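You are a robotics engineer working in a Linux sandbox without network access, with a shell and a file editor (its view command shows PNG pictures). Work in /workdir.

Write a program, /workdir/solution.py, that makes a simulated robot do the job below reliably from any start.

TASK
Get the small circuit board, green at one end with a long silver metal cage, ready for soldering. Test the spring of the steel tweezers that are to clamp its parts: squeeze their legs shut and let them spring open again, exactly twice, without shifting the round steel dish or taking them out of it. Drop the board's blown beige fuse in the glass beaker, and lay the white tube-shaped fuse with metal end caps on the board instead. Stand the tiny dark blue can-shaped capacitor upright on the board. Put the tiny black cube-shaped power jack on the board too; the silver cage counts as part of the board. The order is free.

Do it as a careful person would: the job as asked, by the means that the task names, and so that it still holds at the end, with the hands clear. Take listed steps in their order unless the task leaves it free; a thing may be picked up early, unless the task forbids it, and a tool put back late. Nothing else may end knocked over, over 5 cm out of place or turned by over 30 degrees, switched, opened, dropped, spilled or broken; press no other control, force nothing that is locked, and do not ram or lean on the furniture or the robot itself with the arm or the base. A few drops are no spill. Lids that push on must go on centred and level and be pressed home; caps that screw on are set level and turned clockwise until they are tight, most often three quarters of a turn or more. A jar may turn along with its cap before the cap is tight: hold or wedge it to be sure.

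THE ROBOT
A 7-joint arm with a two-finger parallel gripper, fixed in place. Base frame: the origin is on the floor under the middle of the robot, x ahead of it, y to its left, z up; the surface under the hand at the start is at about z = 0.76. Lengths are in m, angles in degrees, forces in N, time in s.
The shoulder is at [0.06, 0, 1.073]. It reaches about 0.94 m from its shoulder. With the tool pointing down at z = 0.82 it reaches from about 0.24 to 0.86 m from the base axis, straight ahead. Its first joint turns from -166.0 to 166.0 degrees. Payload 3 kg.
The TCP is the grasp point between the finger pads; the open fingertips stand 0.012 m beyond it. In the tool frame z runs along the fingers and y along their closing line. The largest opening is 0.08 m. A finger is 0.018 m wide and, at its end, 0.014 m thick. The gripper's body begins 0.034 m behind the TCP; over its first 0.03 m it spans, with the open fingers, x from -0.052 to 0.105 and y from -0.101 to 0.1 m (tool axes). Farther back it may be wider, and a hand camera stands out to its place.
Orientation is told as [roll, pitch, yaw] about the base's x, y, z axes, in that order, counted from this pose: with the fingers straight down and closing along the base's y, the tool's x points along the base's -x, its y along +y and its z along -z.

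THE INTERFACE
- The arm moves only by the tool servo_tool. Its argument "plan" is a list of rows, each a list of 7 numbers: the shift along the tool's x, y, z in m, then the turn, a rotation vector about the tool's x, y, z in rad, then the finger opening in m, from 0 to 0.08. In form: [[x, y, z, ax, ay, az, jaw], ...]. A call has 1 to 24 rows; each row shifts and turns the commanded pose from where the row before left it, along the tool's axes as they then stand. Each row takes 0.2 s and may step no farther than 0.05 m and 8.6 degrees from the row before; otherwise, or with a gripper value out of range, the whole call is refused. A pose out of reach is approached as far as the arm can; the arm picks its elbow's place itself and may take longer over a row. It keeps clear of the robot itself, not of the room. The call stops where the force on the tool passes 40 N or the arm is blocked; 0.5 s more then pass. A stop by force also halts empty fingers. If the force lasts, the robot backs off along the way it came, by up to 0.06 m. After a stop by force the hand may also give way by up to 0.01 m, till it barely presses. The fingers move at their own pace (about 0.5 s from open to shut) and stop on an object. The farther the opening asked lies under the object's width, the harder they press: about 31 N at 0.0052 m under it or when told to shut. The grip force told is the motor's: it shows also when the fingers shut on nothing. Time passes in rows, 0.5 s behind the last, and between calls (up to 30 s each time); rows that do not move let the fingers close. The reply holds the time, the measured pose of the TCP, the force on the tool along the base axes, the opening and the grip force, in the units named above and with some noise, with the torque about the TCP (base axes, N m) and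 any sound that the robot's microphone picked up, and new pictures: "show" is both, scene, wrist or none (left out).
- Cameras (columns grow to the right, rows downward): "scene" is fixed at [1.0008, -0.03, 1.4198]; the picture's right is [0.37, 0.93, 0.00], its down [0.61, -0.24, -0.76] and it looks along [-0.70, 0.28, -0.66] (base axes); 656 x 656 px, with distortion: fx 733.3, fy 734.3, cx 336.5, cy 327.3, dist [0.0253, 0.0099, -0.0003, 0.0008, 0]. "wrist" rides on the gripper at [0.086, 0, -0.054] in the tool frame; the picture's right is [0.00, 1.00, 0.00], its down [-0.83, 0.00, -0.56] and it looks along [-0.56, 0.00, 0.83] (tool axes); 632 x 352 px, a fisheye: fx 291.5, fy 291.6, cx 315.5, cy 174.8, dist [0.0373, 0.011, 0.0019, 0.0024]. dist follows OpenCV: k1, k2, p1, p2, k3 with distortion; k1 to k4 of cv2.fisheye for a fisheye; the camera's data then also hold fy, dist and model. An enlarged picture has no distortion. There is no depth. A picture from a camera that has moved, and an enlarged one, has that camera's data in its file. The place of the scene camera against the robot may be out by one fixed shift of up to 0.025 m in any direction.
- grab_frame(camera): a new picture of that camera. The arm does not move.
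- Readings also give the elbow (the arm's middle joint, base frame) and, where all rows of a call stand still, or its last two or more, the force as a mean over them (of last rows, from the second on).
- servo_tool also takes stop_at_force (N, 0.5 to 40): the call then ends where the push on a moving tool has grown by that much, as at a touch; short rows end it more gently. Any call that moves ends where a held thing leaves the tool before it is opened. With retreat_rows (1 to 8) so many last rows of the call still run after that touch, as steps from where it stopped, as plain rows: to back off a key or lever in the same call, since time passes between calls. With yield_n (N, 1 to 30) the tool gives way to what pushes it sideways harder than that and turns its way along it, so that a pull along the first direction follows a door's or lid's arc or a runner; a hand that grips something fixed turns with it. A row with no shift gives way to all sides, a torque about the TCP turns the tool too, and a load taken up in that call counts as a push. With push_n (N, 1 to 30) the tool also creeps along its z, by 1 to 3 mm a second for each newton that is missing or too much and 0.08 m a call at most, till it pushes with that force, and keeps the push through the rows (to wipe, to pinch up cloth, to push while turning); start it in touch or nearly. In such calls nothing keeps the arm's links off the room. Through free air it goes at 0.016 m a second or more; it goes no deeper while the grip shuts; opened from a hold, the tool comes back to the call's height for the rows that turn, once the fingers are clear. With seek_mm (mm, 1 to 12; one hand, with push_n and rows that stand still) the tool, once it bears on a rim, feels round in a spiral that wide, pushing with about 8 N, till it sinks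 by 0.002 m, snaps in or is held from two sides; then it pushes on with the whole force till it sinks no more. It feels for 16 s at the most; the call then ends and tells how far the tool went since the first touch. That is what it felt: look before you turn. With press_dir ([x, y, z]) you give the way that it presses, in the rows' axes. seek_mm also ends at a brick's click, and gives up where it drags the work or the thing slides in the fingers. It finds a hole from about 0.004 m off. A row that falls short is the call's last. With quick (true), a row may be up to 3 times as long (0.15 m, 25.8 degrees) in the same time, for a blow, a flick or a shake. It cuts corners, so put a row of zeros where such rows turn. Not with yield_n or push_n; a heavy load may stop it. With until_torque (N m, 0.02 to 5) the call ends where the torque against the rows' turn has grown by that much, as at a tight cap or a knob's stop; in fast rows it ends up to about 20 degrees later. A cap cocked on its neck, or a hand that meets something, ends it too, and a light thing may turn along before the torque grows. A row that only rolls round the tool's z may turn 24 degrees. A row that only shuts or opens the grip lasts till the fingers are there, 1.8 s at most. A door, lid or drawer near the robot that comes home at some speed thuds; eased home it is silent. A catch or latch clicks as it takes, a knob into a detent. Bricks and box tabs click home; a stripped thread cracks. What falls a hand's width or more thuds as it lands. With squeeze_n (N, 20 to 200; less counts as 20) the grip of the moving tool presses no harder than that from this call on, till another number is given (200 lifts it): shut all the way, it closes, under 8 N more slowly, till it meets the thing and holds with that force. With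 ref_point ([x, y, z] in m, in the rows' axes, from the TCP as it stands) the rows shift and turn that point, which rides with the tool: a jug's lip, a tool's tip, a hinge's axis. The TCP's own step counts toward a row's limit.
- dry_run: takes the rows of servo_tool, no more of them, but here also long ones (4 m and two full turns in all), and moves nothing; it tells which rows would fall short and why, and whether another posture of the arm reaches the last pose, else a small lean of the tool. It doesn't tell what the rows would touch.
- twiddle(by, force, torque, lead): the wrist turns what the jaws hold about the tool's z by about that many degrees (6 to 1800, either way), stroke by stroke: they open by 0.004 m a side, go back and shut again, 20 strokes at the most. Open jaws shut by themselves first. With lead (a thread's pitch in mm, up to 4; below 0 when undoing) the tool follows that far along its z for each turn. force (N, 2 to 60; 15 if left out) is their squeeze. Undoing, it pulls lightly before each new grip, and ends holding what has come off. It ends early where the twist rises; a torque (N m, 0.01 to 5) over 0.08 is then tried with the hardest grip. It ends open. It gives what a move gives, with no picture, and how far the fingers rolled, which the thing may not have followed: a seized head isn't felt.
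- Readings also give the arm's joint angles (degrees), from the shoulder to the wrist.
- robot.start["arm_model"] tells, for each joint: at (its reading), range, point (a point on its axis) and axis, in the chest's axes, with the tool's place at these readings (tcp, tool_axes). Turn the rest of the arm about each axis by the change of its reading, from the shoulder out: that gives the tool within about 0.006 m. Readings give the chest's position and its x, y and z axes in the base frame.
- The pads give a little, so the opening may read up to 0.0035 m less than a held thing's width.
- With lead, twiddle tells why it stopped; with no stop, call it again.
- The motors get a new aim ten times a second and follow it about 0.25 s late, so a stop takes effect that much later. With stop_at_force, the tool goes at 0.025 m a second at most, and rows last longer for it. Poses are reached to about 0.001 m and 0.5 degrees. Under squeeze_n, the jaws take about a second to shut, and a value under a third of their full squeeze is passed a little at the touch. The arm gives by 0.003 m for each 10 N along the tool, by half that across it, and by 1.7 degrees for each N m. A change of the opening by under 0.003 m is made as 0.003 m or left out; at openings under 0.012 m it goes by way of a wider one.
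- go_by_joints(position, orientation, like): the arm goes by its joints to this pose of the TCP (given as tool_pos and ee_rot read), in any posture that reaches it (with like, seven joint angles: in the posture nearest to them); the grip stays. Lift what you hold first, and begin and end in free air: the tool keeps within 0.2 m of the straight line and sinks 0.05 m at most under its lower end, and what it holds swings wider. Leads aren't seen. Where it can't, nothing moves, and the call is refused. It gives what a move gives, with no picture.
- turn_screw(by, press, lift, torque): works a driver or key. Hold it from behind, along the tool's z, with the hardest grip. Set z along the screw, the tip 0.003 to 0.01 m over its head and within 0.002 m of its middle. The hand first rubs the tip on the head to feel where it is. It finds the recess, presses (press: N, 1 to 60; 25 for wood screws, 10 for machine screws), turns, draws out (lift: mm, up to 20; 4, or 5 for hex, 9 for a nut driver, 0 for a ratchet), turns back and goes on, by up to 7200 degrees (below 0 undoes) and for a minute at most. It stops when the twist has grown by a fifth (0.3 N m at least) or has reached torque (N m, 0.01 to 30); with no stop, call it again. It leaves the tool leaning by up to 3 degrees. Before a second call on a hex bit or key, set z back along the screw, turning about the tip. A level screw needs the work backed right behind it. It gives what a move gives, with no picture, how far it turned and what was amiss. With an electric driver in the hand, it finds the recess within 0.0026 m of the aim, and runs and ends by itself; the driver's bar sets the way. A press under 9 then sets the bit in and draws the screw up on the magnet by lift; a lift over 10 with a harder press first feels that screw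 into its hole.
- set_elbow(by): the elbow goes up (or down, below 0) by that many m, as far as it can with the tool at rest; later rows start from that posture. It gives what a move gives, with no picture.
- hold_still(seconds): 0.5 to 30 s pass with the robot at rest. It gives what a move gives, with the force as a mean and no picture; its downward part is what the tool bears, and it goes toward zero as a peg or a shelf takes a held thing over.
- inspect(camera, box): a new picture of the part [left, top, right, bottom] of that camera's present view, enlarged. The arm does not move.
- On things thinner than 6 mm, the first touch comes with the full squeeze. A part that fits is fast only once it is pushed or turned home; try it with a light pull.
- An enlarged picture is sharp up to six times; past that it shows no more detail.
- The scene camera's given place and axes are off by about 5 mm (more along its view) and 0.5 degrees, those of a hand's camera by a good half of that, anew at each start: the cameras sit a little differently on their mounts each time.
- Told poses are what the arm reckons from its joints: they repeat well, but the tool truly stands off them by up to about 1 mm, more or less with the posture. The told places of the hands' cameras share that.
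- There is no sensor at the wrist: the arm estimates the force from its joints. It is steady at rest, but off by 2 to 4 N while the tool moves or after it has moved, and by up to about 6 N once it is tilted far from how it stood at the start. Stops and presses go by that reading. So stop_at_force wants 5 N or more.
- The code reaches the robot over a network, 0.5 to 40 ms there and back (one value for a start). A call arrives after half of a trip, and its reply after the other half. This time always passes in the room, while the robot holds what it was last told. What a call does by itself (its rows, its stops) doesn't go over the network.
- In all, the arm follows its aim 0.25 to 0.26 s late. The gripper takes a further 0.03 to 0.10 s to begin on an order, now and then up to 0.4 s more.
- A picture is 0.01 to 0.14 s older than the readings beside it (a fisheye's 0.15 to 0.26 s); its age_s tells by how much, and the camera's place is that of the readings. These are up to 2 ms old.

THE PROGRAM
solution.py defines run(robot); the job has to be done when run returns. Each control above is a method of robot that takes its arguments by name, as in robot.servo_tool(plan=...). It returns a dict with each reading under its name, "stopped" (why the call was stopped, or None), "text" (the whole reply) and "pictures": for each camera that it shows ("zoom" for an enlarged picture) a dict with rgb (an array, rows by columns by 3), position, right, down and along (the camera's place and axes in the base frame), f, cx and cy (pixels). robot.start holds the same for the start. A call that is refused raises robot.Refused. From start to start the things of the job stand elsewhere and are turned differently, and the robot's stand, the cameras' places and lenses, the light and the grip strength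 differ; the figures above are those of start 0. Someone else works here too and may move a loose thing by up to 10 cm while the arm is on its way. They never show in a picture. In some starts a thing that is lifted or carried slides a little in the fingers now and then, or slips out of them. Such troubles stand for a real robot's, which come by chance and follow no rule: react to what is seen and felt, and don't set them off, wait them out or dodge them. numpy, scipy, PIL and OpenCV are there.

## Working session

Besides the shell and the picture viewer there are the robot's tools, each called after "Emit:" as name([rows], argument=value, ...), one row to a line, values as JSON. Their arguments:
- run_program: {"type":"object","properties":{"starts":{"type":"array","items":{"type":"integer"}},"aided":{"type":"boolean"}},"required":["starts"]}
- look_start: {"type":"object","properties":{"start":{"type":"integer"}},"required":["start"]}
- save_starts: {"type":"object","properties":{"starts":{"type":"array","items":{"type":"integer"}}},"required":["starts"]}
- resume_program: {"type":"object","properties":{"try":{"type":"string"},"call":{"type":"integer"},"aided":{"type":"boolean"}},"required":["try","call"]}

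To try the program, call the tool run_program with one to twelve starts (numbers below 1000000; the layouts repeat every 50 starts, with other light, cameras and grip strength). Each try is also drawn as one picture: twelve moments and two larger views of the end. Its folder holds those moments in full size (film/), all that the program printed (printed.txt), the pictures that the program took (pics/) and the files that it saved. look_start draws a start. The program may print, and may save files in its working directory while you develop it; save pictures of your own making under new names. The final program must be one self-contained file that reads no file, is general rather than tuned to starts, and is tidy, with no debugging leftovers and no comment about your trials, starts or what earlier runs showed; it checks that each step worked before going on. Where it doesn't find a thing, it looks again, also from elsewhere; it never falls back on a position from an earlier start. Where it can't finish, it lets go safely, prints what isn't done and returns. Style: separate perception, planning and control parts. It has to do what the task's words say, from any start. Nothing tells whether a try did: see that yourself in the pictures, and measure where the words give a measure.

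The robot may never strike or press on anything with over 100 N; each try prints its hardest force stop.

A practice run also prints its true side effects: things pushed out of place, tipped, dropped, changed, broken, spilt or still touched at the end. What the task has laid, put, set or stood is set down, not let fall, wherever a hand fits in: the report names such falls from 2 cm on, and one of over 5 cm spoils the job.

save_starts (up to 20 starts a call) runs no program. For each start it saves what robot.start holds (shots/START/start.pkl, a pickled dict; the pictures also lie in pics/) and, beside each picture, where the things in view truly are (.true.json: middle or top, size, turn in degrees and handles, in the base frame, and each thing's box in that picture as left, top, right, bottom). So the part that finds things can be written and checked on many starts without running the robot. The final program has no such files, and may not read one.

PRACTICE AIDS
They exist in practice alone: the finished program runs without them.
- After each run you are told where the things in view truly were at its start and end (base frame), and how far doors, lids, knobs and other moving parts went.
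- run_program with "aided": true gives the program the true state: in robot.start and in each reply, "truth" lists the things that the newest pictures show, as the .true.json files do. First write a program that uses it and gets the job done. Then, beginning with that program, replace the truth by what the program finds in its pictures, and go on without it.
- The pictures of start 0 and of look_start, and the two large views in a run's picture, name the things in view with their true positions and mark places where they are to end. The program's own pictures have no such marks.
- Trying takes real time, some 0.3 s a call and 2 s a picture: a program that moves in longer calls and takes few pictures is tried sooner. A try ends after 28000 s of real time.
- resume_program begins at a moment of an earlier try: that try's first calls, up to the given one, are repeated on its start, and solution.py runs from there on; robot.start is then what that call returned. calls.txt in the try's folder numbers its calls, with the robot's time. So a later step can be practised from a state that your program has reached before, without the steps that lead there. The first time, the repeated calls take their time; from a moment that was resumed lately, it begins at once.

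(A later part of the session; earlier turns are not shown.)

```bash
cd /workdir && cat src/p1_perception.py
```

```text
# ----------------------------------------------------------------------------------------------
# Perception: what the things look like
# ----------------------------------------------------------------------------------------------

@dataclass(frozen=True)
class Edge:
    """Points along an edge of a thing, in its own frame, with their level normals.

    A signed edge is brighter on the side of its normals. An edge with a bulge is the outline of
    a lying cylinder of that radius, which looks wider at a slant.
    """
    points: np.ndarray
    normals: np.ndarray
    signed: bool = True
    bulge: float = 0.0


def line(start, end, z=0.0, pitch=1.5, **kind):
    """A straight edge, given in mm. Its normal points to the right of its way."""
    start, way = np.array([*start, z], float), np.array([*np.subtract(end, start), 0.0])
    count = max(1, round(np.linalg.norm(way) / pitch))
    normal = np.array([way[1], -way[0], 0.0]) / np.linalg.norm(way)
    points = start + way * (np.arange(count)[:, None] + 0.5) / count
    return Edge(points / 1000, np.tile(normal, (count, 1)), **kind)


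def circle(radius, z=0.0, count=24, middle=(0, 0), dark_inside=True, **kind):
    spokes = np.array([heading(angle) for angle in np.arange(count) * 360 / count])
    return Edge((spokes * radius + [*middle, z]) / 1000, spokes if dark_inside else -spokes, **kind)


def joined(*edges):
    return replace(edges[0], points=np.vstack([edge.points for edge in edges]),
                   normals=np.vstack([edge.normals for edge in edges]))


def dark_patch(left, bottom, right, top, **kind):
    corners = [(left, bottom), (right, bottom), (right, top), (left, top)]
    return joined(*(line(corners[i - 1], corners[i], **kind) for i in range(4)))


class Shape:
    """The edges by which a thing is known. Their frame lies `height` above the thing's foot.

    The shape looks the same after a turn by `period`; 0 stands for a round one. Along each of
    the `plain` lines its colour does not change. It is searched for in steps of `cell`.
    """

    def __init__(self, height, period, edges, plain=(), cell=0.0005):
        self.height, self.period, self.plain, self.cell = height, period, plain, cell
        counts = [len(edge.points) for edge in edges]
        self.points = np.vstack([edge.points for edge in edges])
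        self.normals = np.vstack([edge.normals for edge in edges])
        self.signed = np.repeat([edge.signed for edge in edges], counts)
        self.bulge = np.repeat([edge.bulge for edge in edges], counts)
        self.edge_of = np.repeat(np.arange(len(edges)), counts)
        self.radius = float(np.linalg.norm(self.points[:, :2], axis=1).max())

    def rate(self, support):
        """One figure from 0 to 1 that is high only where every edge has support."""
        means = np.bincount(self.edge_of, support) / np.bincount(self.edge_of)
        return float(np.exp(np.mean(np.log(means + 0.1))) - 0.1)


@dataclass(frozen=True)
class Sighting:
    shape: Shape
    pos: np.ndarray
    yaw: float = 0.0
    score: float = 0.0
    calm: float = 1.0

    @property
    def foot_z(self):
        return self.pos[2] - self.shape.height

    def point(self, x, y=0.0, z=0.0):
        return self.pos + turn_z(self.yaw) @ [x, y, z]

    def outline(self, view):
        """The shape's points and normals in the base frame, as that view sees them."""
        turn = turn_z(self.yaw)
        points, normals = self.pos + self.shape.points @ turn.T, self.shape.normals @ turn.T
        rays = points - view.pos
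        slant = np.sum(rays * normals, axis=1) / rays[:, 2]
        return points + normals * (self.shape.bulge * (np.hypot(1, slant) - 1))[:, None], normals


FUSE_LENGTH, FUSE_WIDTH = 0.032, 0.00635

BOARD = Shape(0.006, 360, [
    joined(dark_patch(-47.3, 7.2, -42.3, 11.3, pitch=2), dark_patch(-44.4, -15.6, -39.4, -11.5, pitch=2)),
    joined(line((-15.8, 13.8), (-27.9, 13.4), pitch=3), line((-27.9, 12.0), (-15.8, 12.4), pitch=3),
           line((-9.8, -10.3), (-21.8, -10.7), pitch=3), line((-21.8, -12.1), (-9.8, -11.7), pitch=3)),
    joined(line((-55.7, 10.0), (-52.7, -17.0), pitch=4), line((-51.0, -17.0), (-53.9, 10.0), pitch=4)),
    joined(line((3.7, 15.0), (7.5, -13.0), pitch=4), line((9.0, -13.0), (5.2, 15.0), pitch=4)),
    line((7.0, -13.6), (-50.5, -17.2), pitch=4),
], cell=0.001)
CAGE_GREY = [line((-38, 8), (0, 9)), line((-36, -14), (4, -11.5))]
FUSE = Shape(FUSE_WIDTH / 2, 180, [
    joined(*(line((x, -r), (end, -r), pitch=2, signed=False, bulge=0.003)
             for x, end, r in ((-16, -10, 3.1), (-10, 10, 2.7), (10, 16, 3.1)))),
    joined(*(line((x, r), (end, r), pitch=2, signed=False, bulge=0.003)
             for x, end, r in ((16, 10, 3.1), (10, -10, 2.7), (-10, -16, 3.1)))),
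    joined(*(line((x, -2), (x, 2), z=2.9, pitch=1, signed=False) for x in (-10, 10))),
    joined(*(line((x, -2), (x, 2), z=2.9, pitch=1, signed=False) for x in (-16, 16))),
], plain=[line((-8, y), (8, y), z=2.4, pitch=0.7) for y in (-1.3, 0, 1.3)])
JACK = Shape(0.011, 180, [dark_patch(-5.4, -6.9, 5.4, 6.9), circle(1.0, z=-0.6, count=8, dark_inside=False)],
             plain=[dark_patch(-4.1, -5.2, 4.1, 5.2)])
CAPACITOR = Shape(0.016, 0, [circle(4.9, z=-0.6), circle(3.8, dark_inside=False)])
BEAKER = Shape(0.055, 0, [circle(25.5, count=48), circle(24.1, count=48, dark_inside=False)])
FINGERTIPS_OPENING = 0.03
FINGERTIPS = Shape(0.0, 360, [
    joined(line((-5, 21), (-5, 16), pitch=0.7), line((-5, -16), (-5, -21), pitch=0.7)),
    joined(line((-4.5, 15.2), (-1.5, 15.1), pitch=0.5), line((-1.5, -15.1), (-4.5, -15.2), pitch=0.5)),
])
DISH = Shape(0.042, 0, [circle(74.0, count=90, signed=False)], cell=0.0013)
# The frame of the tweezers lies where their legs meet when shut, with x toward their tips.
TWEEZERS = Shape(0.006, 360, [
    joined(line((-50, 1.2), (46, 1.2), pitch=4, signed=False), line((-50, -0.7), (46, 0.65), pitch=4, signed=False)),
    joined(line((-50, -2.4), (46, -9.35), pitch=4, signed=False), line((-50, -3.6), (46, -10.0), pitch=4, signed=False)),
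], cell=0.0003)


# ----------------------------------------------------------------------------------------------
# Perception: finding shapes in pictures
# ----------------------------------------------------------------------------------------------

def sample(image, pixels):
    pixels = np.asarray(pixels, np.float32)
    flat = pixels.reshape(len(pixels), -1, 2)
    values = cv2.remap(image, flat[..., 0], flat[..., 1], cv2.INTER_LINEAR, borderMode=cv2.BORDER_REPLICATE)
    return values.reshape(pixels.shape[:-1] + image.shape[2:])


def saturate(contrast, knee=0.012):
    return contrast ** 2 / (contrast ** 2 + knee ** 2)


class Grid:
    """Square cells on a level plane; columns run along x and rows along y."""

    def __init__(self, low, high, cell):
        self.low, self.cell = np.asarray(low, float)[:2], cell
        self.shape = tuple(np.ceil((np.asarray(high)[:2] - self.low) / cell).astype(int)[::-1])

    def place(self, rows, columns, z):
        x, y = self.low[0] + columns * self.cell, self.low[1] + rows * self.cell
        return np.stack(np.broadcast_arrays(x, y, z), axis=-1)

    def rectify(self, view, z):
        """The picture as it would lie on the plane at z, and which cells it covers."""
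        places = self.place(*np.indices(self.shape), z)
        blur = max(0.4 * self.cell / abs(view.pixel_size(places.mean(axis=(0, 1)))), 0.3)
        pixels = view.project(places)
        return sample(cv2.GaussianBlur(view.rgb.astype(np.float32), (0, 0), blur), pixels), view.contains(pixels, 3)


def edge_maps(image, covered, directions=16):
    """For each direction, how clearly the picture brightens that way at or beside each cell."""
    smooth = cv2.GaussianBlur(image, (0, 0), 0.8)
    level = cv2.GaussianBlur(image, (0, 0), 2.0) + 15
    slope_x = cv2.Sobel(smooth, -1, 1, 0, scale=1 / 8) / level
    slope_y = cv2.Sobel(smooth, -1, 0, 1, scale=1 / 8) / level
    channel = np.argmax(slope_x ** 2 + slope_y ** 2, axis=2)[..., None]
    slope_x, slope_y = (np.take_along_axis(s, channel, 2)[..., 0] for s in (slope_x, slope_y))
    steepness = np.hypot(slope_x, slope_y) + 1e-6
    crest = saturate(cv2.morphologyEx(steepness, cv2.MORPH_TOPHAT, np.ones((7, 7)))) * covered
    maps = []
    for angle in np.arange(directions) * 360 / directions:
        way = heading(angle).astype(np.float32)
        along = np.maximum((slope_x * way[0] + slope_y * way[1]) / steepness, 0)
        maps.append(cv2.dilate(crest * np.square(np.square(along)), np.ones((2, 2))))
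    return np.array(maps)


def calm_around(edges, inner, outer):
    """For each cell, how free of edges the ring between these two radii is, from 0 to 1."""
    distance = np.hypot(*np.mgrid[-int(outer):int(outer) + 1, -int(outer):int(outer) + 1])
    ring = ((distance >= inner) & (distance <= outer)).astype(np.float32)
    return np.exp(-2 * cv2.filter2D(np.square(edges.max(axis=0)), -1, ring / ring.sum()))


def propose(shape, view, foot_z, near, within):
    """The places where the shape's edges match the picture best, roughly."""
    count = 50 if within > 0.03 else 8
    z = foot_z + shape.height
    low, high = near - within, near + within
    cell = max(view.pixel_size(near), shape.cell)
    margin = int((shape.radius + 0.01) / cell) + 1
    grid = Grid(low - margin * cell, high + margin * cell, cell)
    maps = {}
    for level in np.unique(shape.points[:, 2]):
        signed = edge_maps(*grid.rectify(view, z + level))
        maps[level] = (np.maximum(signed, np.roll(signed, len(signed) // 2, axis=0)), signed)
    rows, columns = (size - 2 * margin for size in grid.shape)
    best, best_yaw = np.zeros((2, rows, columns), np.float32)
    turns = int(np.radians(shape.period) * shape.radius / (2.5 * cell)) + 1
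    for yaw in np.arange(turns) * shape.period / turns:
        offsets = (shape.points + 0.1 * shape.bulge[:, None] * shape.normals) @ turn_z(yaw).T
        offsets = np.ceil(offsets[:, :2] / cell).astype(int) + margin
        ways = np.round((np.degrees(np.arctan2(*shape.normals.T[1::-1])) + yaw) / 22.5).astype(int) % 16
        total = np.ones((rows, columns), np.float32)
        for edge in np.unique(shape.edge_of):
            members = np.flatnonzero(shape.edge_of == edge)
            support = np.zeros((rows, columns), np.float32)
            for i in members:
                column, row = offsets[i]
                support += maps[shape.points[i, 2]][int(shape.signed[i])][
                    ways[i], row:row + rows, column:column + columns]
            total *= support / len(members) + 0.1
        best_yaw[total > best] = yaw
        best = np.maximum(best, total)
    best = best ** (1 / (shape.edge_of[-1] + 1)) - 0.1
    calm = calm_around(maps[0.0][1], (shape.radius + 0.003) / cell, margin)[margin:-margin, margin:-margin]
    merit = best * calm if within > 0.03 else best
    peaks = np.argwhere((merit == ndimage.maximum_filter(merit, 5)) & (best > 0.15))
    peaks = sorted(map(tuple, peaks), key=lambda peak: -merit[peak])[:count]
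    return [Sighting(shape, grid.place(*np.add(peak, margin), z), float(best_yaw[peak]), calm=float(calm[peak]))
            for peak in peaks]


def trace_edges(sighting, view, reach):
    """Looks across each point of the outline for the nearest clear edge.

    Gives the outline's normals, the edges' offsets along them and how clear the edges are.
    """
    points, normals = sighting.outline(view)
    step = max(view.pixel_size(sighting.pos), 0.00025) / 2
    across = np.arange(-int(reach / step) - 8, int(reach / step) + 9) * step
    tangents = np.cross(normals, up(1))
    probes = (points[:, None, None] + across[:, None, None] * normals[:, None, None]
              + np.array([-2, 0, 2])[:, None] * step * tangents[:, None, None])
    strips = sample(view.rgb.astype(np.float32), view.project(probes))
    profile = strips.mean(axis=2)
    level = ndimage.gaussian_filter1d(profile, 5, axis=1) + 15
    slope = 2 * ndimage.gaussian_filter1d(profile, 1.6, axis=1, order=1) / level
    slope = np.take_along_axis(slope, np.argmax(abs(slope), axis=2)[..., None], 2)[..., 0]
    slope = np.where(sighting.shape.signed[:, None], np.maximum(slope, 0), abs(slope))
    sideways = abs(ndimage.gaussian_filter1d(strips[:, :, 2] - strips[:, :, 0], 1.6, axis=1) / level).max(axis=2)
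    crest = ndimage.white_tophat(slope, (1, 15)) * slope / np.hypot(slope, sideways + 1e-9)
    is_peak = (slope >= np.roll(slope, 1, axis=1)) & (slope > np.roll(slope, -1, axis=1)) & (abs(across) <= reach)
    merit = is_peak * saturate(crest, 0.05) * np.exp(-(across / reach) ** 2)
    index, every = np.clip(merit.argmax(axis=1), 1, len(across) - 2), np.arange(len(points))
    before, peak, after = (slope[every, index + k] for k in (-1, 0, 1))
    between = np.clip((after - before) / (2 * (2 * peak - before - after) + 1e-9), -0.5, 0.5)
    clarity = saturate(crest[every, index]) * is_peak[every, index] * view.contains(view.project(points), 4)
    return normals, across[index] + step * between, clarity


def colours_along(edge, sighting, view):
    pixels = view.project(sighting.pos + edge.points @ turn_z(sighting.yaw).T)
    return sample(view.rgb, pixels[:, None])[:, 0].astype(float)


def plainness(sighting, view):
    rows = [colours_along(edge, sighting, view).mean(axis=1) for edge in sighting.shape.plain]
    unrest = np.mean([row.std() / (row.mean() + 40) for row in rows] or 0.0)
    return float(1 - 0.7 * saturate(unrest ** 2, 0.07 ** 2))


def refine(sighting, view):
    """Fits the outline to the edges in the view, and rates the fit."""
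    radius = sighting.shape.radius
    for reach in (0.002, 0.0012, 0.0008):
        normals, offsets, clarity = trace_edges(sighting, view, reach)
        levers = np.cross(sighting.shape.points, sighting.shape.normals)[:, 2] / radius
        effect, change = np.column_stack([normals[:, :2], levers]), np.zeros(3)
        for _ in range(5):
            weighted = effect.T * clarity / (1 + ((offsets - effect @ change) / (reach / 3)) ** 2)
            change = np.linalg.solve(weighted @ effect + 0.1 * np.eye(3), weighted @ offsets)
        sighting = replace(sighting, pos=sighting.pos + at_height(change, 0.0),
                           yaw=sighting.yaw + np.degrees(change[2] / radius))
    slack = 0.0003 + 0.5 * view.pixel_size(sighting.pos) + 0.004 * radius
    _, offsets, clarity = trace_edges(sighting, view, 2 * slack)
    score = sighting.shape.rate(clarity * np.exp(-(offsets / slack) ** 4))
    return replace(sighting, score=score * plainness(sighting, view))


def locate(shape, view, near, within=0.02, foot_z=BENCH_Z):
    """The fits of the shape around a point, the best one first."""
    fits = [refine(rough, view) for rough in propose(shape, view, foot_z, near, within)]
    return sorted(fits, key=lambda fit: -fit.score)


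def locate_anywhere(shape, view):
    corners = view.on_plane((view.size - 1) * [[0, 0], [0, 1], [1, 0], [1, 1]], BENCH_Z + shape.height)
    low, high = corners.min(axis=0), corners.max(axis=0)
    return locate(shape, view, (low + high) / 2, min(np.max(high - low) / 2, 0.3))


def best_fit(shape, view, near, within=0.02, foot_z=BENCH_Z):
    """The best fit around a point; one with no score if there is none."""
    return next(iter(locate(shape, view, near, within, foot_z)), Sighting(shape, np.asarray(near)))


def follow(sighting, view, within=0.008):
    """The thing as a new view shows it, if it is still about where it was."""
    shape = sighting.shape
    fit = max(refine(sighting, view), best_fit(shape, view, sighting.pos, within, sighting.foot_z),
              key=lambda fit: fit.score)
    return replace(fit, yaw=sighting.yaw + (wrap(fit.yaw - sighting.yaw, shape.period) if shape.period else 0.0))


def confirm(sighting, views):
    """Follows a sighting through several views; only a thing at the supposed height passes."""
    fits = [follow(sighting, view) for view in views]
    middle = np.median([fit.pos for fit in fits], axis=0)
    weights = np.array([fit.score * (gap_xy(fit.pos, middle) < 0.002 + 0.02 * fit.shape.radius) for fit in fits])
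    if weights.max() <= 0:
        return replace(sighting, score=0.0)
    return replace(sighting, pos=np.average([fit.pos for fit in fits], axis=0, weights=weights ** 4),
                   yaw=np.average([fit.yaw for fit in fits], weights=weights ** 4),
                   score=float(np.sort(weights)[-3:].mean()))


def warmth(edges, sighting, view):
    """How much redder than blue the thing is along these lines."""
    red, _, blue = np.median(np.vstack([colours_along(edge, sighting, view) for edge in edges]), axis=0) + 1
    return float(np.log(red / blue))


def calibrate(board, views, fingertips, finger_view):
    """How the camera truly sits on the hand, from views of the board and of the fingertips.

    Gives None if the views do not agree on one place of the board.
    """
    units = np.array([0.001] * 3 + [0.002] * 3)
    mount = np.zeros(6)
    for _ in range(3):
        marks = []
        for view in (view.remounted(mount) for view in views):
            fit = best_fit(BOARD, view, board.pos)
            if fit.score > 0.45:
                marks.append((view, view.project(fit.outline(view)[0][::8])))
        if len(marks) < 3:
            return None
        finger_view = finger_view.remounted(mount)
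        tips = best_fit(FINGERTIPS, finger_view, fingertips.pos, 0.012, fingertips.foot_z)

        def errors(x):
            trial, placed = x[:6] * units, replace(board, pos=board.pos + x[6:9] / 1000, yaw=board.yaw + x[9])
            misses = [view.remounted(trial).on_plane(pixels, placed.pos[2]) - placed.outline(view)[0][::8]
                      for view, pixels in marks]
            tips_at = finger_view.remounted(trial).on_plane(finger_view.project(tips.pos), tips.pos[2])
            misses.append(8 * (tips.score > 0.3) * (tips_at - fingertips.pos))
            return np.r_[1000 * np.vstack(misses).ravel(), 0.1 * x[:6], x[8]]

        solution = least_squares(errors, np.r_[mount / units, np.zeros(4)])
        mount = solution.x[:6] * units
    return mount if np.sqrt(np.mean(solution.fun ** 2)) < 0.8 else None


# ----------------------------------------------------------------------------------------------
# Perception: what stands in the way
# ----------------------------------------------------------------------------------------------

def relief(views, middle, half_width, cell, top_z):
    """Points on the things that stand on the bench, from views taken side by side at one height.

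    Rectified onto a level plane, such views differ by a shift that tells a point's height.
    """
    grid = Grid(middle - half_width, middle + half_width, cell)
    eye, plane_z = views[0].pos, middle[2]

    def window(image):
        return cv2.blur(image, (9, 9))

    layers = []
    for view in views:
        image, covered = grid.rectify(view, plane_z)
        grey = cv2.GaussianBlur(np.log(image.mean(axis=2) + 15), (0, 0), 0.8)
        detail = (grey - cv2.GaussianBlur(grey, (0, 0), 3.0)) * cv2.erode(covered.astype(np.uint8), np.ones((7, 7)))
        layers.append((grey, detail))
    grey, detail = layers[0]
    rows, columns = np.nonzero(cv2.Canny(*(np.int16(1000 * cv2.Sobel(grey, -1, *way)) for way in ((1, 0), (0, 1))),
                                         100, 200, L2gradient=True))
    if not len(rows):
        return np.empty((0, 3))
    power = window(detail ** 2)[rows, columns]
    baselines = [(view.pos - eye)[:2] / cell for view in views[1:]]
    scales = np.arange(0, (eye[2] - plane_z) / (eye[2] - top_z), 0.5 / np.linalg.norm(baselines, axis=1).max())
    match = np.ones((len(scales), len(rows)), np.float32)
    for i, scale in enumerate(scales):
        for baseline, (_, other) in zip(baselines, layers[1:]):
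            shift = np.column_stack([np.eye(2), baseline * (scale - 1)])
            other = cv2.warpAffine(other, shift, grid.shape[::-1])
            alike = 2 * window(detail * other)[rows, columns] / (power + window(other ** 2)[rows, columns] + 1e-4)
            match[i] = np.minimum(match[i], alike)
    best = match.argmax(axis=0)
    rival = np.where(abs(np.arange(len(scales))[:, None] - best) > 8, match, -1).max(axis=0)
    sure = (match.max(axis=0) > 0.7) & (match.max(axis=0) > rival + 0.15) & (best > 0) & (best < len(scales) - 1)
    points = eye + (grid.place(rows, columns, plane_z) - eye)[sure] / scales[best[sure], None]
    points = points[points[:, 2] > BENCH_Z + 4 * cell + 0.002]
    return points[cKDTree(points).query_ball_point(points, 7 * cell, return_length=True) >= 5]


def thinned(points, cell):
    """The highest point over each cell of the bench."""
    points = points[np.argsort(-points[:, 2])]
    return points[np.unique(np.floor(points[:, :2] / cell), axis=0, return_index=True)[1]]


def hidden_behind(points, eye):
    """Points that fill the unseen space behind the tall faces, since plain sides give no points."""
    tall = thinned(points[points[:, 2] > BENCH_Z + 0.07], 0.008)
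    filling = [np.empty((0, 3))]
    for point in tall:
        face = tall[gap_xy(tall, point) < 0.05, :2]
        if len(face) > 5:
            inward = at_height(np.linalg.eigh(np.cov(face.T))[1][:, 0], 0.0)
            inward *= np.sign(inward @ (point - eye))
            filling.append(point + np.arange(0.01, 0.13, 0.01)[:, None] * inward)
    return thinned(np.vstack(filling), 0.008)


def obstacles_around(target, close_ups, frames):
    """The tops of the things near a point: fine from the close-ups, wide from the whole frames."""
    fine = relief(close_ups, at_height(target, BENCH_Z + 0.02), 0.13, 0.0005, BENCH_Z + 0.16)
    wide = relief(frames, at_height(target, BENCH_Z + 0.09), 0.3, 0.0011, BENCH_Z + 0.28)
    wide = wide[wide[:, 2] > BENCH_Z + np.where(gap_xy(wide, target) < 0.06, 0.03, 0.01)]
    return thinned(np.vstack([fine, wide, hidden_behind(wide, frames[0].pos)]), 0.003)
```

```bash
cd /workdir && cat src/p2_planning.py
```

```text
# ----------------------------------------------------------------------------------------------
# Planning: the things of the job and what is known of them
# ----------------------------------------------------------------------------------------------

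@dataclass(frozen=True)
class Grip:
    """A way to hold a thing: the closing line's angle in its frame, and its width along that line.

    Jaws that close up to `slack` degrees off that line turn the thing into it.
    """
    angle: float
    width: float
    slack: float
    cost: float = 0.0


@dataclass(frozen=True)
class Thing:
    """A thing of the job. `rim` is the outline of its top, in the frame of its shape.

    A fit counts from the score `sure` on. A part is held with the fingertips `tip_lift` above its
    foot, and belongs at `spot` along the board. `beige` tells the two fuses apart.
    """
    name: str
    shape: Shape = field(compare=False)
    rim: Edge = field(compare=False)
    sure: float
    grips: tuple = ()
    tip_lift: float = 0.0
    spot: float = 0.0
    beige: bool = None


FUSE_RIM = dark_patch(-16, -3.2, 16, 3.2, z=3.2)
FUSE_GRIPS = (Grip(90, FUSE_WIDTH, 45), Grip(0, FUSE_LENGTH, 8, cost=3.0))

THE_BOARD = Thing("board", BOARD, dark_patch(-61, -23, 15, 15, pitch=3), 0.5)
THE_DISH = Thing("dish", DISH, circle(75, count=120), 0.5)
THE_TWEEZERS = Thing("tweezers", TWEEZERS, line((-66, 0), (47, 0)), 0.5)
THE_BEAKER = Thing("beaker", BEAKER, circle(26, count=48), 0.6)
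OLD_FUSE = Thing("beige fuse", FUSE, FUSE_RIM, 0.58, FUSE_GRIPS, 0.001, beige=True)
NEW_FUSE = Thing("white fuse", FUSE, FUSE_RIM, 0.6, FUSE_GRIPS, 0.001, -0.022, beige=False)
THE_JACK = Thing("power jack", JACK, dark_patch(-5.6, -7.1, 5.6, 7.1), 0.68,
                 (Grip(0, 0.011, 30), Grip(90, 0.014, 25, cost=0.2)), 0.003, -0.05)
THE_CAPACITOR = Thing("capacitor", CAPACITOR, circle(5, z=5), 0.6, (Grip(0, 0.01, 180),), 0.006, 0.005)

CAGE_Z = BENCH_Z + BOARD.height
DISH_FLOOR_Z = BENCH_Z + 0.015
BEAKER_FLOOR_Z = BENCH_Z + 0.009


class Bench:
    """Where the job's things were last seen, and points on the tops of all other things."""

    def __init__(self):
        self.seen = {}
        self.clutter = np.empty((0, 3))

    def rim(self, thing):
        sighting = self.seen[thing]
        return sighting.pos + thing.rim.points @ turn_z(sighting.yaw).T

    def covers(self, thing, points, margin=0.0):
        """Which of the points lie over the thing."""
        if thing not in self.seen:
            return np.zeros(np.shape(points)[:-1], bool)
        local = (points - self.seen[thing].pos) @ turn_z(self.seen[thing].yaw)
        beyond = (local[..., None, :] - thing.rim.points) * thing.rim.normals
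        return beyond.sum(axis=-1).max(axis=-1) < margin

    def note(self, thing, sighting, clutter=np.empty((0, 3))):
        self.seen[thing] = sighting
        self.clutter = thinned(np.vstack([self.clutter, clutter]), 0.003)
        for known in self.seen:
            if known is not THE_TWEEZERS:
                own = self.covers(known, self.clutter, 0.008) & (self.clutter[:, 2] < self.seen[known].pos[2] + 0.02)
                self.clutter = self.clutter[~own]

    def support_z(self, point):
        """The height of what a part at this point rests on."""
        if self.covers(THE_BEAKER, point):
            return BEAKER_FLOOR_Z
        if self.covers(THE_DISH, point):
            return DISH_FLOOR_Z
        return CAGE_Z if self.covers(THE_BOARD, point) else BENCH_Z

    def obstacles(self, *but):
        return np.vstack([self.clutter] + [self.rim(thing) for thing in self.seen if thing not in but])


# ----------------------------------------------------------------------------------------------
# Planning: where the hand can go
# ----------------------------------------------------------------------------------------------

TIP_LENGTH, FINGER_HALF_BREADTH = 0.012, 0.009
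TURN_RANGE = (-105, 195)
LEANS = (0, 10, 20, -10, -20, -30, -40)
SAFE_Z = 0.97
TURNING_RADIUS = 0.68

# The hand as boxes in the tool frame: low corner, high corner, and the room wanted around it.
HAND = [((-0.022, -0.102, -0.055), (0.022, 0.102, -0.034), 0.016),
        ((-0.031, -0.102, -0.10), (0.031, 0.102, -0.055), 0.016),
        ((-0.052, -0.017, -0.077), (-0.028, 0.017, -0.04), 0.016),
        ((0.03, -0.016, -0.075), (0.105, 0.016, -0.035), 0.012),
        ((-0.045, -0.045, -0.21), (0.045, 0.045, -0.10), 0.016),
        ((-0.065, -0.065, -0.35), (0.065, 0.065, -0.21), 0.016)]


def finger_boxes(opening):
    half, boxes = opening / 2, []
    for thickness, top, bottom in ((0.014, -0.007, TIP_LENGTH), (0.026, -0.034, -0.007)):
        boxes += [((-FINGER_HALF_BREADTH, side, top), (FINGER_HALF_BREADTH, side + thickness, bottom), 0.006)
                  for side in (half, -half - thickness)]
    return boxes


def tip_drop(lean):
    """How far the lowest corner of the fingertips lies under the TCP."""
    return TIP_LENGTH * np.cos(np.radians(lean)) + 0.007 * abs(np.sin(np.radians(lean)))


def in_reach(pose, limit=0.705):
    along = pose.axes[:, 2]
    wrist = pose.pos - 0.207 * along - SHOULDER
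    stretch = np.hypot(wrist @ along, np.linalg.norm(wrist - (wrist @ along) * along) - 0.088)
    return stretch < limit and gap_xy(pose.pos, SHOULDER) > 0.21


def columns(tops, middle, radius=0.22):
    """Points that fill the space from the bench up to the tops near a place."""
    tops = thinned(tops[gap_xy(tops, middle) < radius], 0.004)
    layers = [tops[tops[:, 2] - drop > BENCH_Z] - up(drop) for drop in np.arange(0, 0.3, 0.012)]
    return np.vstack(layers)


def crowding(pose, boxes, solid):
    """A cost that is 0 with room to spare, 9 at a touch, and more where the hand would overlap."""
    if len(solid) < 2:
        return 0.0
    local, cost = ((solid - pose.pos) @ pose.axes).astype(np.float32), 0.0
    for low, high, room in boxes:
        beyond = np.maximum(np.subtract(low, local, dtype=np.float32), np.subtract(local, high, dtype=np.float32))
        beyond = beyond[beyond.max(axis=1) < room]
        if len(beyond) > 1:
            gaps = np.linalg.norm(np.maximum(beyond, 0), axis=1) + np.minimum(beyond.max(axis=1), 0)
            cost = max(cost, (3 * max(1 - np.partition(gaps, 1)[1] / room, 0)) ** 2)
    return cost


@dataclass(frozen=True)
class Move:
    """A pose to work at, and the opening that the jaws need there."""
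    pose: Pose
    opening: float
    cost: float = 0.0
    grip: Grip = None
    load: tuple = ()

    def backed_off(self, distance):
        return self.pose.shifted(up(0.008) - distance * self.pose.axes[:, 2])


def best_moves(moves, obstacles, count=6):
    """The cheapest of the moves once reach and crowding are counted in."""
    moves = sorted((move for move in moves if in_reach(move.pose) and in_reach(move.backed_off(0.1), 0.71)),
                   key=lambda move: move.cost)
    solid, best = columns(obstacles, moves[0].pose.pos) if moves else None, []
    for move in moves:
        if len(best) == count and move.cost >= best[-1].cost:
            break
        boxes = HAND + finger_boxes(move.opening) + list(move.load)
        cost = move.cost + crowding(move.pose, boxes, solid) + crowding(move.backed_off(0.1), boxes, solid) / 2
        best = sorted(best + [replace(move, cost=cost)], key=lambda move: move.cost)[:count]
    return [move for move in best if move.cost < 25]


def hand_yaws(point, yaw, step):
    """The hand's yaws over a point, `step` apart and in line with yaw, each with a small cost."""
    turns = np.arange(-360, 360, step) + wrap(yaw - azimuth(point), step)
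    return [(azimuth(point) + turn, abs(turn) / 200) for turn in turns if TURN_RANGE[0] <= turn <= TURN_RANGE[1]]


def plan_grasps(part, bench):
    sighting, moves = bench.seen[part], []
    for yaw, turn_cost in hand_yaws(sighting.pos, sighting.yaw, 5):
        rim = (bench.rim(part) - sighting.pos) @ turn_z(yaw)
        span = 2 * abs(rim[abs(rim[:, 0]) < FINGER_HALF_BREADTH + 0.003, 1]).max()
        for grip in part.grips:
            skew = abs(wrap(yaw + 90 - sighting.yaw - grip.angle, 180)) if part.shape.period else 0.0
            if skew > grip.slack:
                continue
            for lean, (room, room_cost) in product(LEANS, ((0.014, 0.0), (0.009, 1.0))):
                pos = at_height(sighting.pos, sighting.foot_z + part.tip_lift + tip_drop(lean))
                cost = grip.cost + turn_cost + room_cost + skew / 30 + (skew / 25) ** 2 + (lean / 15) ** 2
                moves.append(Move(Pose(pos, yaw, lean), span + room, cost, grip))
    beneath = [thing for thing in (THE_BOARD,) if bench.covers(thing, sighting.pos)]
    return best_moves(moves, bench.obstacles(part, *beneath))


def plan_placings(part, grasp, hang, bench):
    """Ways to set a part on the cage, held by that grasp with its foot `hang` under the TCP."""
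    board, moves = bench.seen[THE_BOARD], []
    half_x, half_y = abs(part.rim.points @ turn_z(grasp.grip.angle - 90)).max(axis=0)[:2]
    load = (((-half_x, -half_y, 0.0), (half_x, half_y, hang), 0.005),)
    for x, y in product(part.spot + np.arange(-16, 17) * 0.004, (-0.003, -0.011, 0.005)):
        pos = at_height(board.point(x, y), CAGE_Z + hang)
        for yaw, turn_cost in hand_yaws(pos, board.yaw, 15):
            rim = pos + part.rim.points @ turn_z(yaw + 90 - grasp.grip.angle).T
            if bench.covers(THE_BOARD, rim[::3], -0.003).all():
                cost = turn_cost + abs(wrap(yaw - board.yaw, 180)) / 90 + np.hypot(x - part.spot, 2 * y + 0.006) / 0.008
                moves.append(Move(Pose(pos, yaw, grasp.pose.lean), grasp.grip.width + 0.01, cost, load=load))
    return best_moves(moves, bench.obstacles(part, THE_BOARD))


def plan_drops(grasp, bench):
    """Ways to hold a part just over the beaker's mouth."""
    beaker = bench.seen[THE_BEAKER]
    moves = [Move(Pose(beaker.pos + up(0.005 + tip_drop(lean)), yaw, lean), grasp.grip.width + 0.01,
                  turn_cost + (lean / 15) ** 2)
             for (yaw, turn_cost), lean in product(hand_yaws(beaker.pos, 0.0, 15), LEANS[:3])]
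    return best_moves(moves, bench.obstacles(THE_BEAKER))


def plan_squeezes(bench):
    """Ways to stand with one finger on each side of the tweezers, where their legs will meet."""
    tweezers = bench.seen[THE_TWEEZERS]
    moves = [Move(Pose(at_height(tweezers.pos, DISH_FLOOR_Z + 0.0015 + tip_drop(lean)), yaw, lean), 0.03,
                  turn_cost + (lean / 10) ** 2)
             for (yaw, turn_cost), lean in product(hand_yaws(tweezers.pos, tweezers.yaw, 180), (0, 10, -10))]
    return best_moves(moves, bench.obstacles(THE_TWEEZERS, THE_DISH))


def carried_along(move, before, after):
    """The move, shifted and turned as its thing was between two sightings."""
    turn = after.yaw - before.yaw
    pos = after.pos + turn_z(turn) @ (move.pose.pos - before.pos)
    return replace(move, pose=Pose(pos, move.pose.yaw + turn, move.pose.lean))


def route(start, goal, z):
    """Waypoints from start up to z, round the base where there is room to turn, and down to goal."""
    ends = [pose.raised_to(max(z, pose.pos[2])) for pose in (start, goal)]
    if gap_xy(start.pos, goal.pos) < 0.1 and abs(goal.yaw - start.yaw) < 20:
        return [*ends, goal]
    polar = np.array([[min(np.hypot(*pose.pos[:2]), TURNING_RADIUS), azimuth(pose.pos), pose.pos[2],
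                       pose.yaw, pose.lean] for pose in ends])
    count = 2 + int(max(abs(polar[1, 1] - polar[0, 1]) / 15, abs(goal.yaw - start.yaw) / 60))
    arc = [Pose(radius * heading(angle) + up(height), yaw, lean)
           for radius, angle, height, yaw, lean in np.linspace(*polar, count)]
    return [ends[0], *arc, ends[1], goal]


def carrying_route(start, goal, obstacles):
    """The lowest route on which the hand and its load pass well clear of all that is known."""
    boxes = HAND + [((-0.03, -0.04, -0.034), (0.03, 0.04, 0.022), 0.012)]
    for z in np.arange(BENCH_Z + 0.1, SAFE_Z, 0.04):
        waypoints = route(start, goal, z)
        poses = [pose for a, b in zip(waypoints, waypoints[1:-1]) for pose in a.steps_to(b, 0.03, 15.0)]
        high = obstacles[obstacles[:, 2] > z - 0.06]
        if all(crowding(pose, boxes, columns(high, pose.pos)) < 3 for pose in poses):
            return waypoints
    return route(start, goal, SAFE_Z)


def camera_pose(eye, yaw):
    return Pose(eye - Pose(eye, yaw).axes @ CAMERA_AT, yaw)


def look_pose(target, height, slant=20, turn=0, limit=0.67):
    """A pose in reach from which the camera looks down on the target, at about that slant."""
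    yaw = azimuth(target) + turn
    for slant in sorted(range(8, 50, 2), key=lambda other: abs(other - slant)):
        pose = camera_pose(at_height(target, BENCH_Z + height) - heading(yaw) * height * np.tan(np.radians(slant)), yaw)
        if in_reach(pose, limit) and np.hypot(*pose.pos[:2]) > 0.32:
            break
    return pose


def scan_poses(target, turn=0):
    first = look_pose(target, 0.36, turn=turn)
    return [first.shifted(turn_z(first.yaw) @ [ahead, left, 0.0])
            for ahead, left in ((0, 0), (-0.04, 0.02), (0.02, 0.04), (0.012, -0.045))]


def survey_poses(middle, second_round):
    """Poses from which the camera sees all of the bench. The second round looks closer, from elsewhere."""
    if second_round:
        rings = ((0.42, 1.12, range(-60, 61, 24), 90), (0.62, 1.12, range(56, -57, -16), 90),
                 (0.66, 1.12, range(-49, 50, 14), 0))
    else:
        rings = ((0.28, 1.17, (-48, -16, 16, 48), 0), (0.58, 1.17, (48, 24, 0, -24, -48), 0))
    return [camera_pose(heading(middle + angle) * radius + up(z), middle + angle + turn)
            for radius, z, angles, turn in rings for angle in angles]
```

```bash
cd /workdir && cat src/p3_control.py src/dev_tail.py
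```

```text
# ----------------------------------------------------------------------------------------------
# Control
# ----------------------------------------------------------------------------------------------

class Setback(Exception):
    """A step did not go as planned, and may be tried again."""


class Arm:
    """Moves the hand, keeping track of the pose that the robot was last told."""

    ROWS_PER_CALL = 24

    def __init__(self, robot):
        self.robot = robot
        self.reading = robot.start
        self.jaw = float(min(robot.start["opening"], MAX_OPENING))
        self.pose = Pose(np.zeros(3), 0.0)
        self._take_measured_pose()

    @property
    def pos(self):
        return np.array(self.reading["tool_pos"], float)

    @property
    def axes(self):
        turned = Rotation.from_euler("xyz", self.reading["ee_rot"], degrees=True).as_matrix()
        return turned @ np.diag([-1.0, 1.0, -1.0])

    @property
    def opening(self):
        return self.reading["opening"]

    def _take_measured_pose(self):
        axes = self.axes
        yaw = self.pose.yaw + wrap(azimuth(axes[:, 1]) - 90 - self.pose.yaw)
        lean = np.degrees(np.arctan2(axes[:, 2] @ heading(yaw), -axes[2, 2]))
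        self.pose = Pose(self.pos, yaw, float(lean))
        self._told_axes = axes

    def _rows(self, poses):
        rows, pos, axes = [], self.pose.pos, self._told_axes
        for pose in poses:
            turn = Rotation.from_matrix(axes.T @ pose.axes).as_rotvec()
            rows.append([*map(float, axes.T @ (pose.pos - pos)), *map(float, turn), self.jaw])
            pos, axes = pose.pos, pose.axes
        return rows

    def can_reach(self, *goals):
        poses, last = [], self.pose
        for goal in goals:
            poses += last.steps_to(goal, step=0.3, turn=60.0)
            last = goal
        try:
            return "fall short" not in self.robot.dry_run(plan=self._rows(poses))["text"]
        except self.robot.Refused:
            return False

    def move(self, *goals, step=0.04, settle=0, **options):
        """Goes through the goals in straight lines. Tells whether it got to the last."""
        poses, last = [], self.pose
        for goal in goals:
            poses += last.steps_to(goal, step)
            last = goal
        poses += [last] * settle
        for first in range(0, len(poses), self.ROWS_PER_CALL):
            part = poses[first:first + self.ROWS_PER_CALL]
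            self.reading = self.robot.servo_tool(plan=self._rows(part), **options)
            self.pose, self._told_axes = part[-1], part[-1].axes
            if self.reading["stopped"] or np.linalg.norm(self.pos - self.pose.pos) > 0.005:
                self._take_measured_pose()
                return False
        return True

    def go(self, *goals, **options):
        if not self.move(*goals, **options):
            raise Setback(self.reading["stopped"] or "the arm fell short of its goal")

    def lower_onto(self, pose, step):
        """Goes down to the pose, or as far as a light touch. Gives the height that is left."""
        self.move(pose, step=step, stop_at_force=6)
        return self.pos[2] - pose.pos[2]

    def set_jaws(self, opening, **options):
        self.jaw = float(np.clip(opening, 0.0, MAX_OPENING))
        self.reading = self.robot.servo_tool(plan=[[0.0] * 6 + [self.jaw]], **options)
        if self.reading["stopped"]:
            self._take_measured_pose()
        return self.opening


class Eye:
    """Takes pictures with the hand's camera."""

    def __init__(self, robot, arm):
        self.robot = robot
        self.arm = arm
        self.mount = np.zeros(6)
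        self.lens = View(robot.start["pictures"]["wrist"])
        self.axes_in_tool = self.lens.axes @ arm.axes

    def overview(self):
        """An enlarged picture of the part of the view that is free of the fingers."""
        middle, side = self.lens.centre[0], 0.7 * self.lens.size[1]
        return self.enlarge([middle - side / 2, 0, middle + side / 2, side])

    def frame(self):
        return View(self.robot.grab_frame(camera="wrist")["pictures"]["wrist"], self.mount)

    def enlarge(self, box):
        reply = self.robot.inspect(camera="wrist", box=[int(round(side)) for side in box])
        return View(reply["pictures"]["zoom"], self.mount)

    def close_up(self, point, radius):
        """An enlarged picture of all that lies within radius of the point."""
        in_tool = (point - self.arm.pos) @ self.arm.axes - CAMERA_AT
        middle = self.lens.project_local(self.axes_in_tool @ in_tool)
        half = self.lens.focal[0] * np.arctan(radius / np.linalg.norm(in_tool))
        half = np.clip(half, 40, self.lens.size[1] / 2)
        middle = np.clip(middle, half, self.lens.size - half)
        return self.enlarge([*(middle - half), *(middle + half)])


import time as _t, traceback as _tb, functools as _f
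_LOG=open('log.txt','w');_R=[None,0]
def _fmt(x):
    if isinstance(x,Sighting): return 'S(%s yaw %.1f sc %.2f)'%(np.round(x.pos,4),x.yaw,x.score)
    if isinstance(x,Thing): return x.name
    if isinstance(x,Move): return 'M(%s yaw %.0f lean %.0f open %.4f cost %.2f %s)'%(np.round(x.pose.pos,4),x.pose.yaw,x.pose.lean,x.opening,x.cost,x.grip.angle if x.grip else '')
    if isinstance(x,Pose): return 'P(%s %.0f %.0f)'%(np.round(x.pos,4),x.yaw,x.lean)
    if isinstance(x,np.ndarray): return str(np.round(x,4)) if x.size<8 else str(x.shape)
    if isinstance(x,(float,np.floating)): return '%.4f'%x
    if isinstance(x,(list,tuple)): return '['+', '.join(map(_fmt,x[:3]))+']'
    if isinstance(x,(View,Bench)) or callable(x): return '.'
    return str(x)
def _wrap(f,method=True):
    @_f.wraps(f)
    def g(*a,**k):
        try: r=f(*a,**k)
        except Exception as e:
            print(_R[1],f.__name__,'RAISED',repr(e),file=_LOG,flush=True);raise
        print(_R[1],f.__name__,*map(_fmt,a[method:]),'->',_fmt(r),file=_LOG,flush=True);return r
    return g
for _c,_ns in ((Scout,'recognise scan hints glance'),(Job,'approach pick_up let_go is_in_place recover'),(Arm,'set_jaws lower_onto')):
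    for _n in _ns.split(): setattr(_c,_n,_wrap(getattr(_c,_n)))
for _n in [n for n in globals() if n.startswith('plan_')]+['calibrate']: globals()[_n]=_wrap(globals()[_n],False)
class _Spy:
    def __init__(s,r): s.r=r;s.start=r.start;s.Refused=r.Refused
    def __getattr__(s,n):
        def f(**k):
            _R[1]+=1;r=getattr(s.r,n)(**k)
            if r.get('stopped') or 'heard' in r['text'] or 'fall short' in r['text']: print(_R[1],n,'!!',r.get('stopped'),r.get('tool_pos'),r.get('opening'),[l[:200] for l in r['text'].split('\n') if 'heard' in l or 'short' in l][:2],file=_LOG,flush=True)
            return r
        return f
_run=run
def run(robot):
    t=_t.time();_run(_Spy(robot));print('real',round(_t.time()-t),'cpu',round(_t.process_time()),'calls',_R[1],file=_LOG,flush=True)
```

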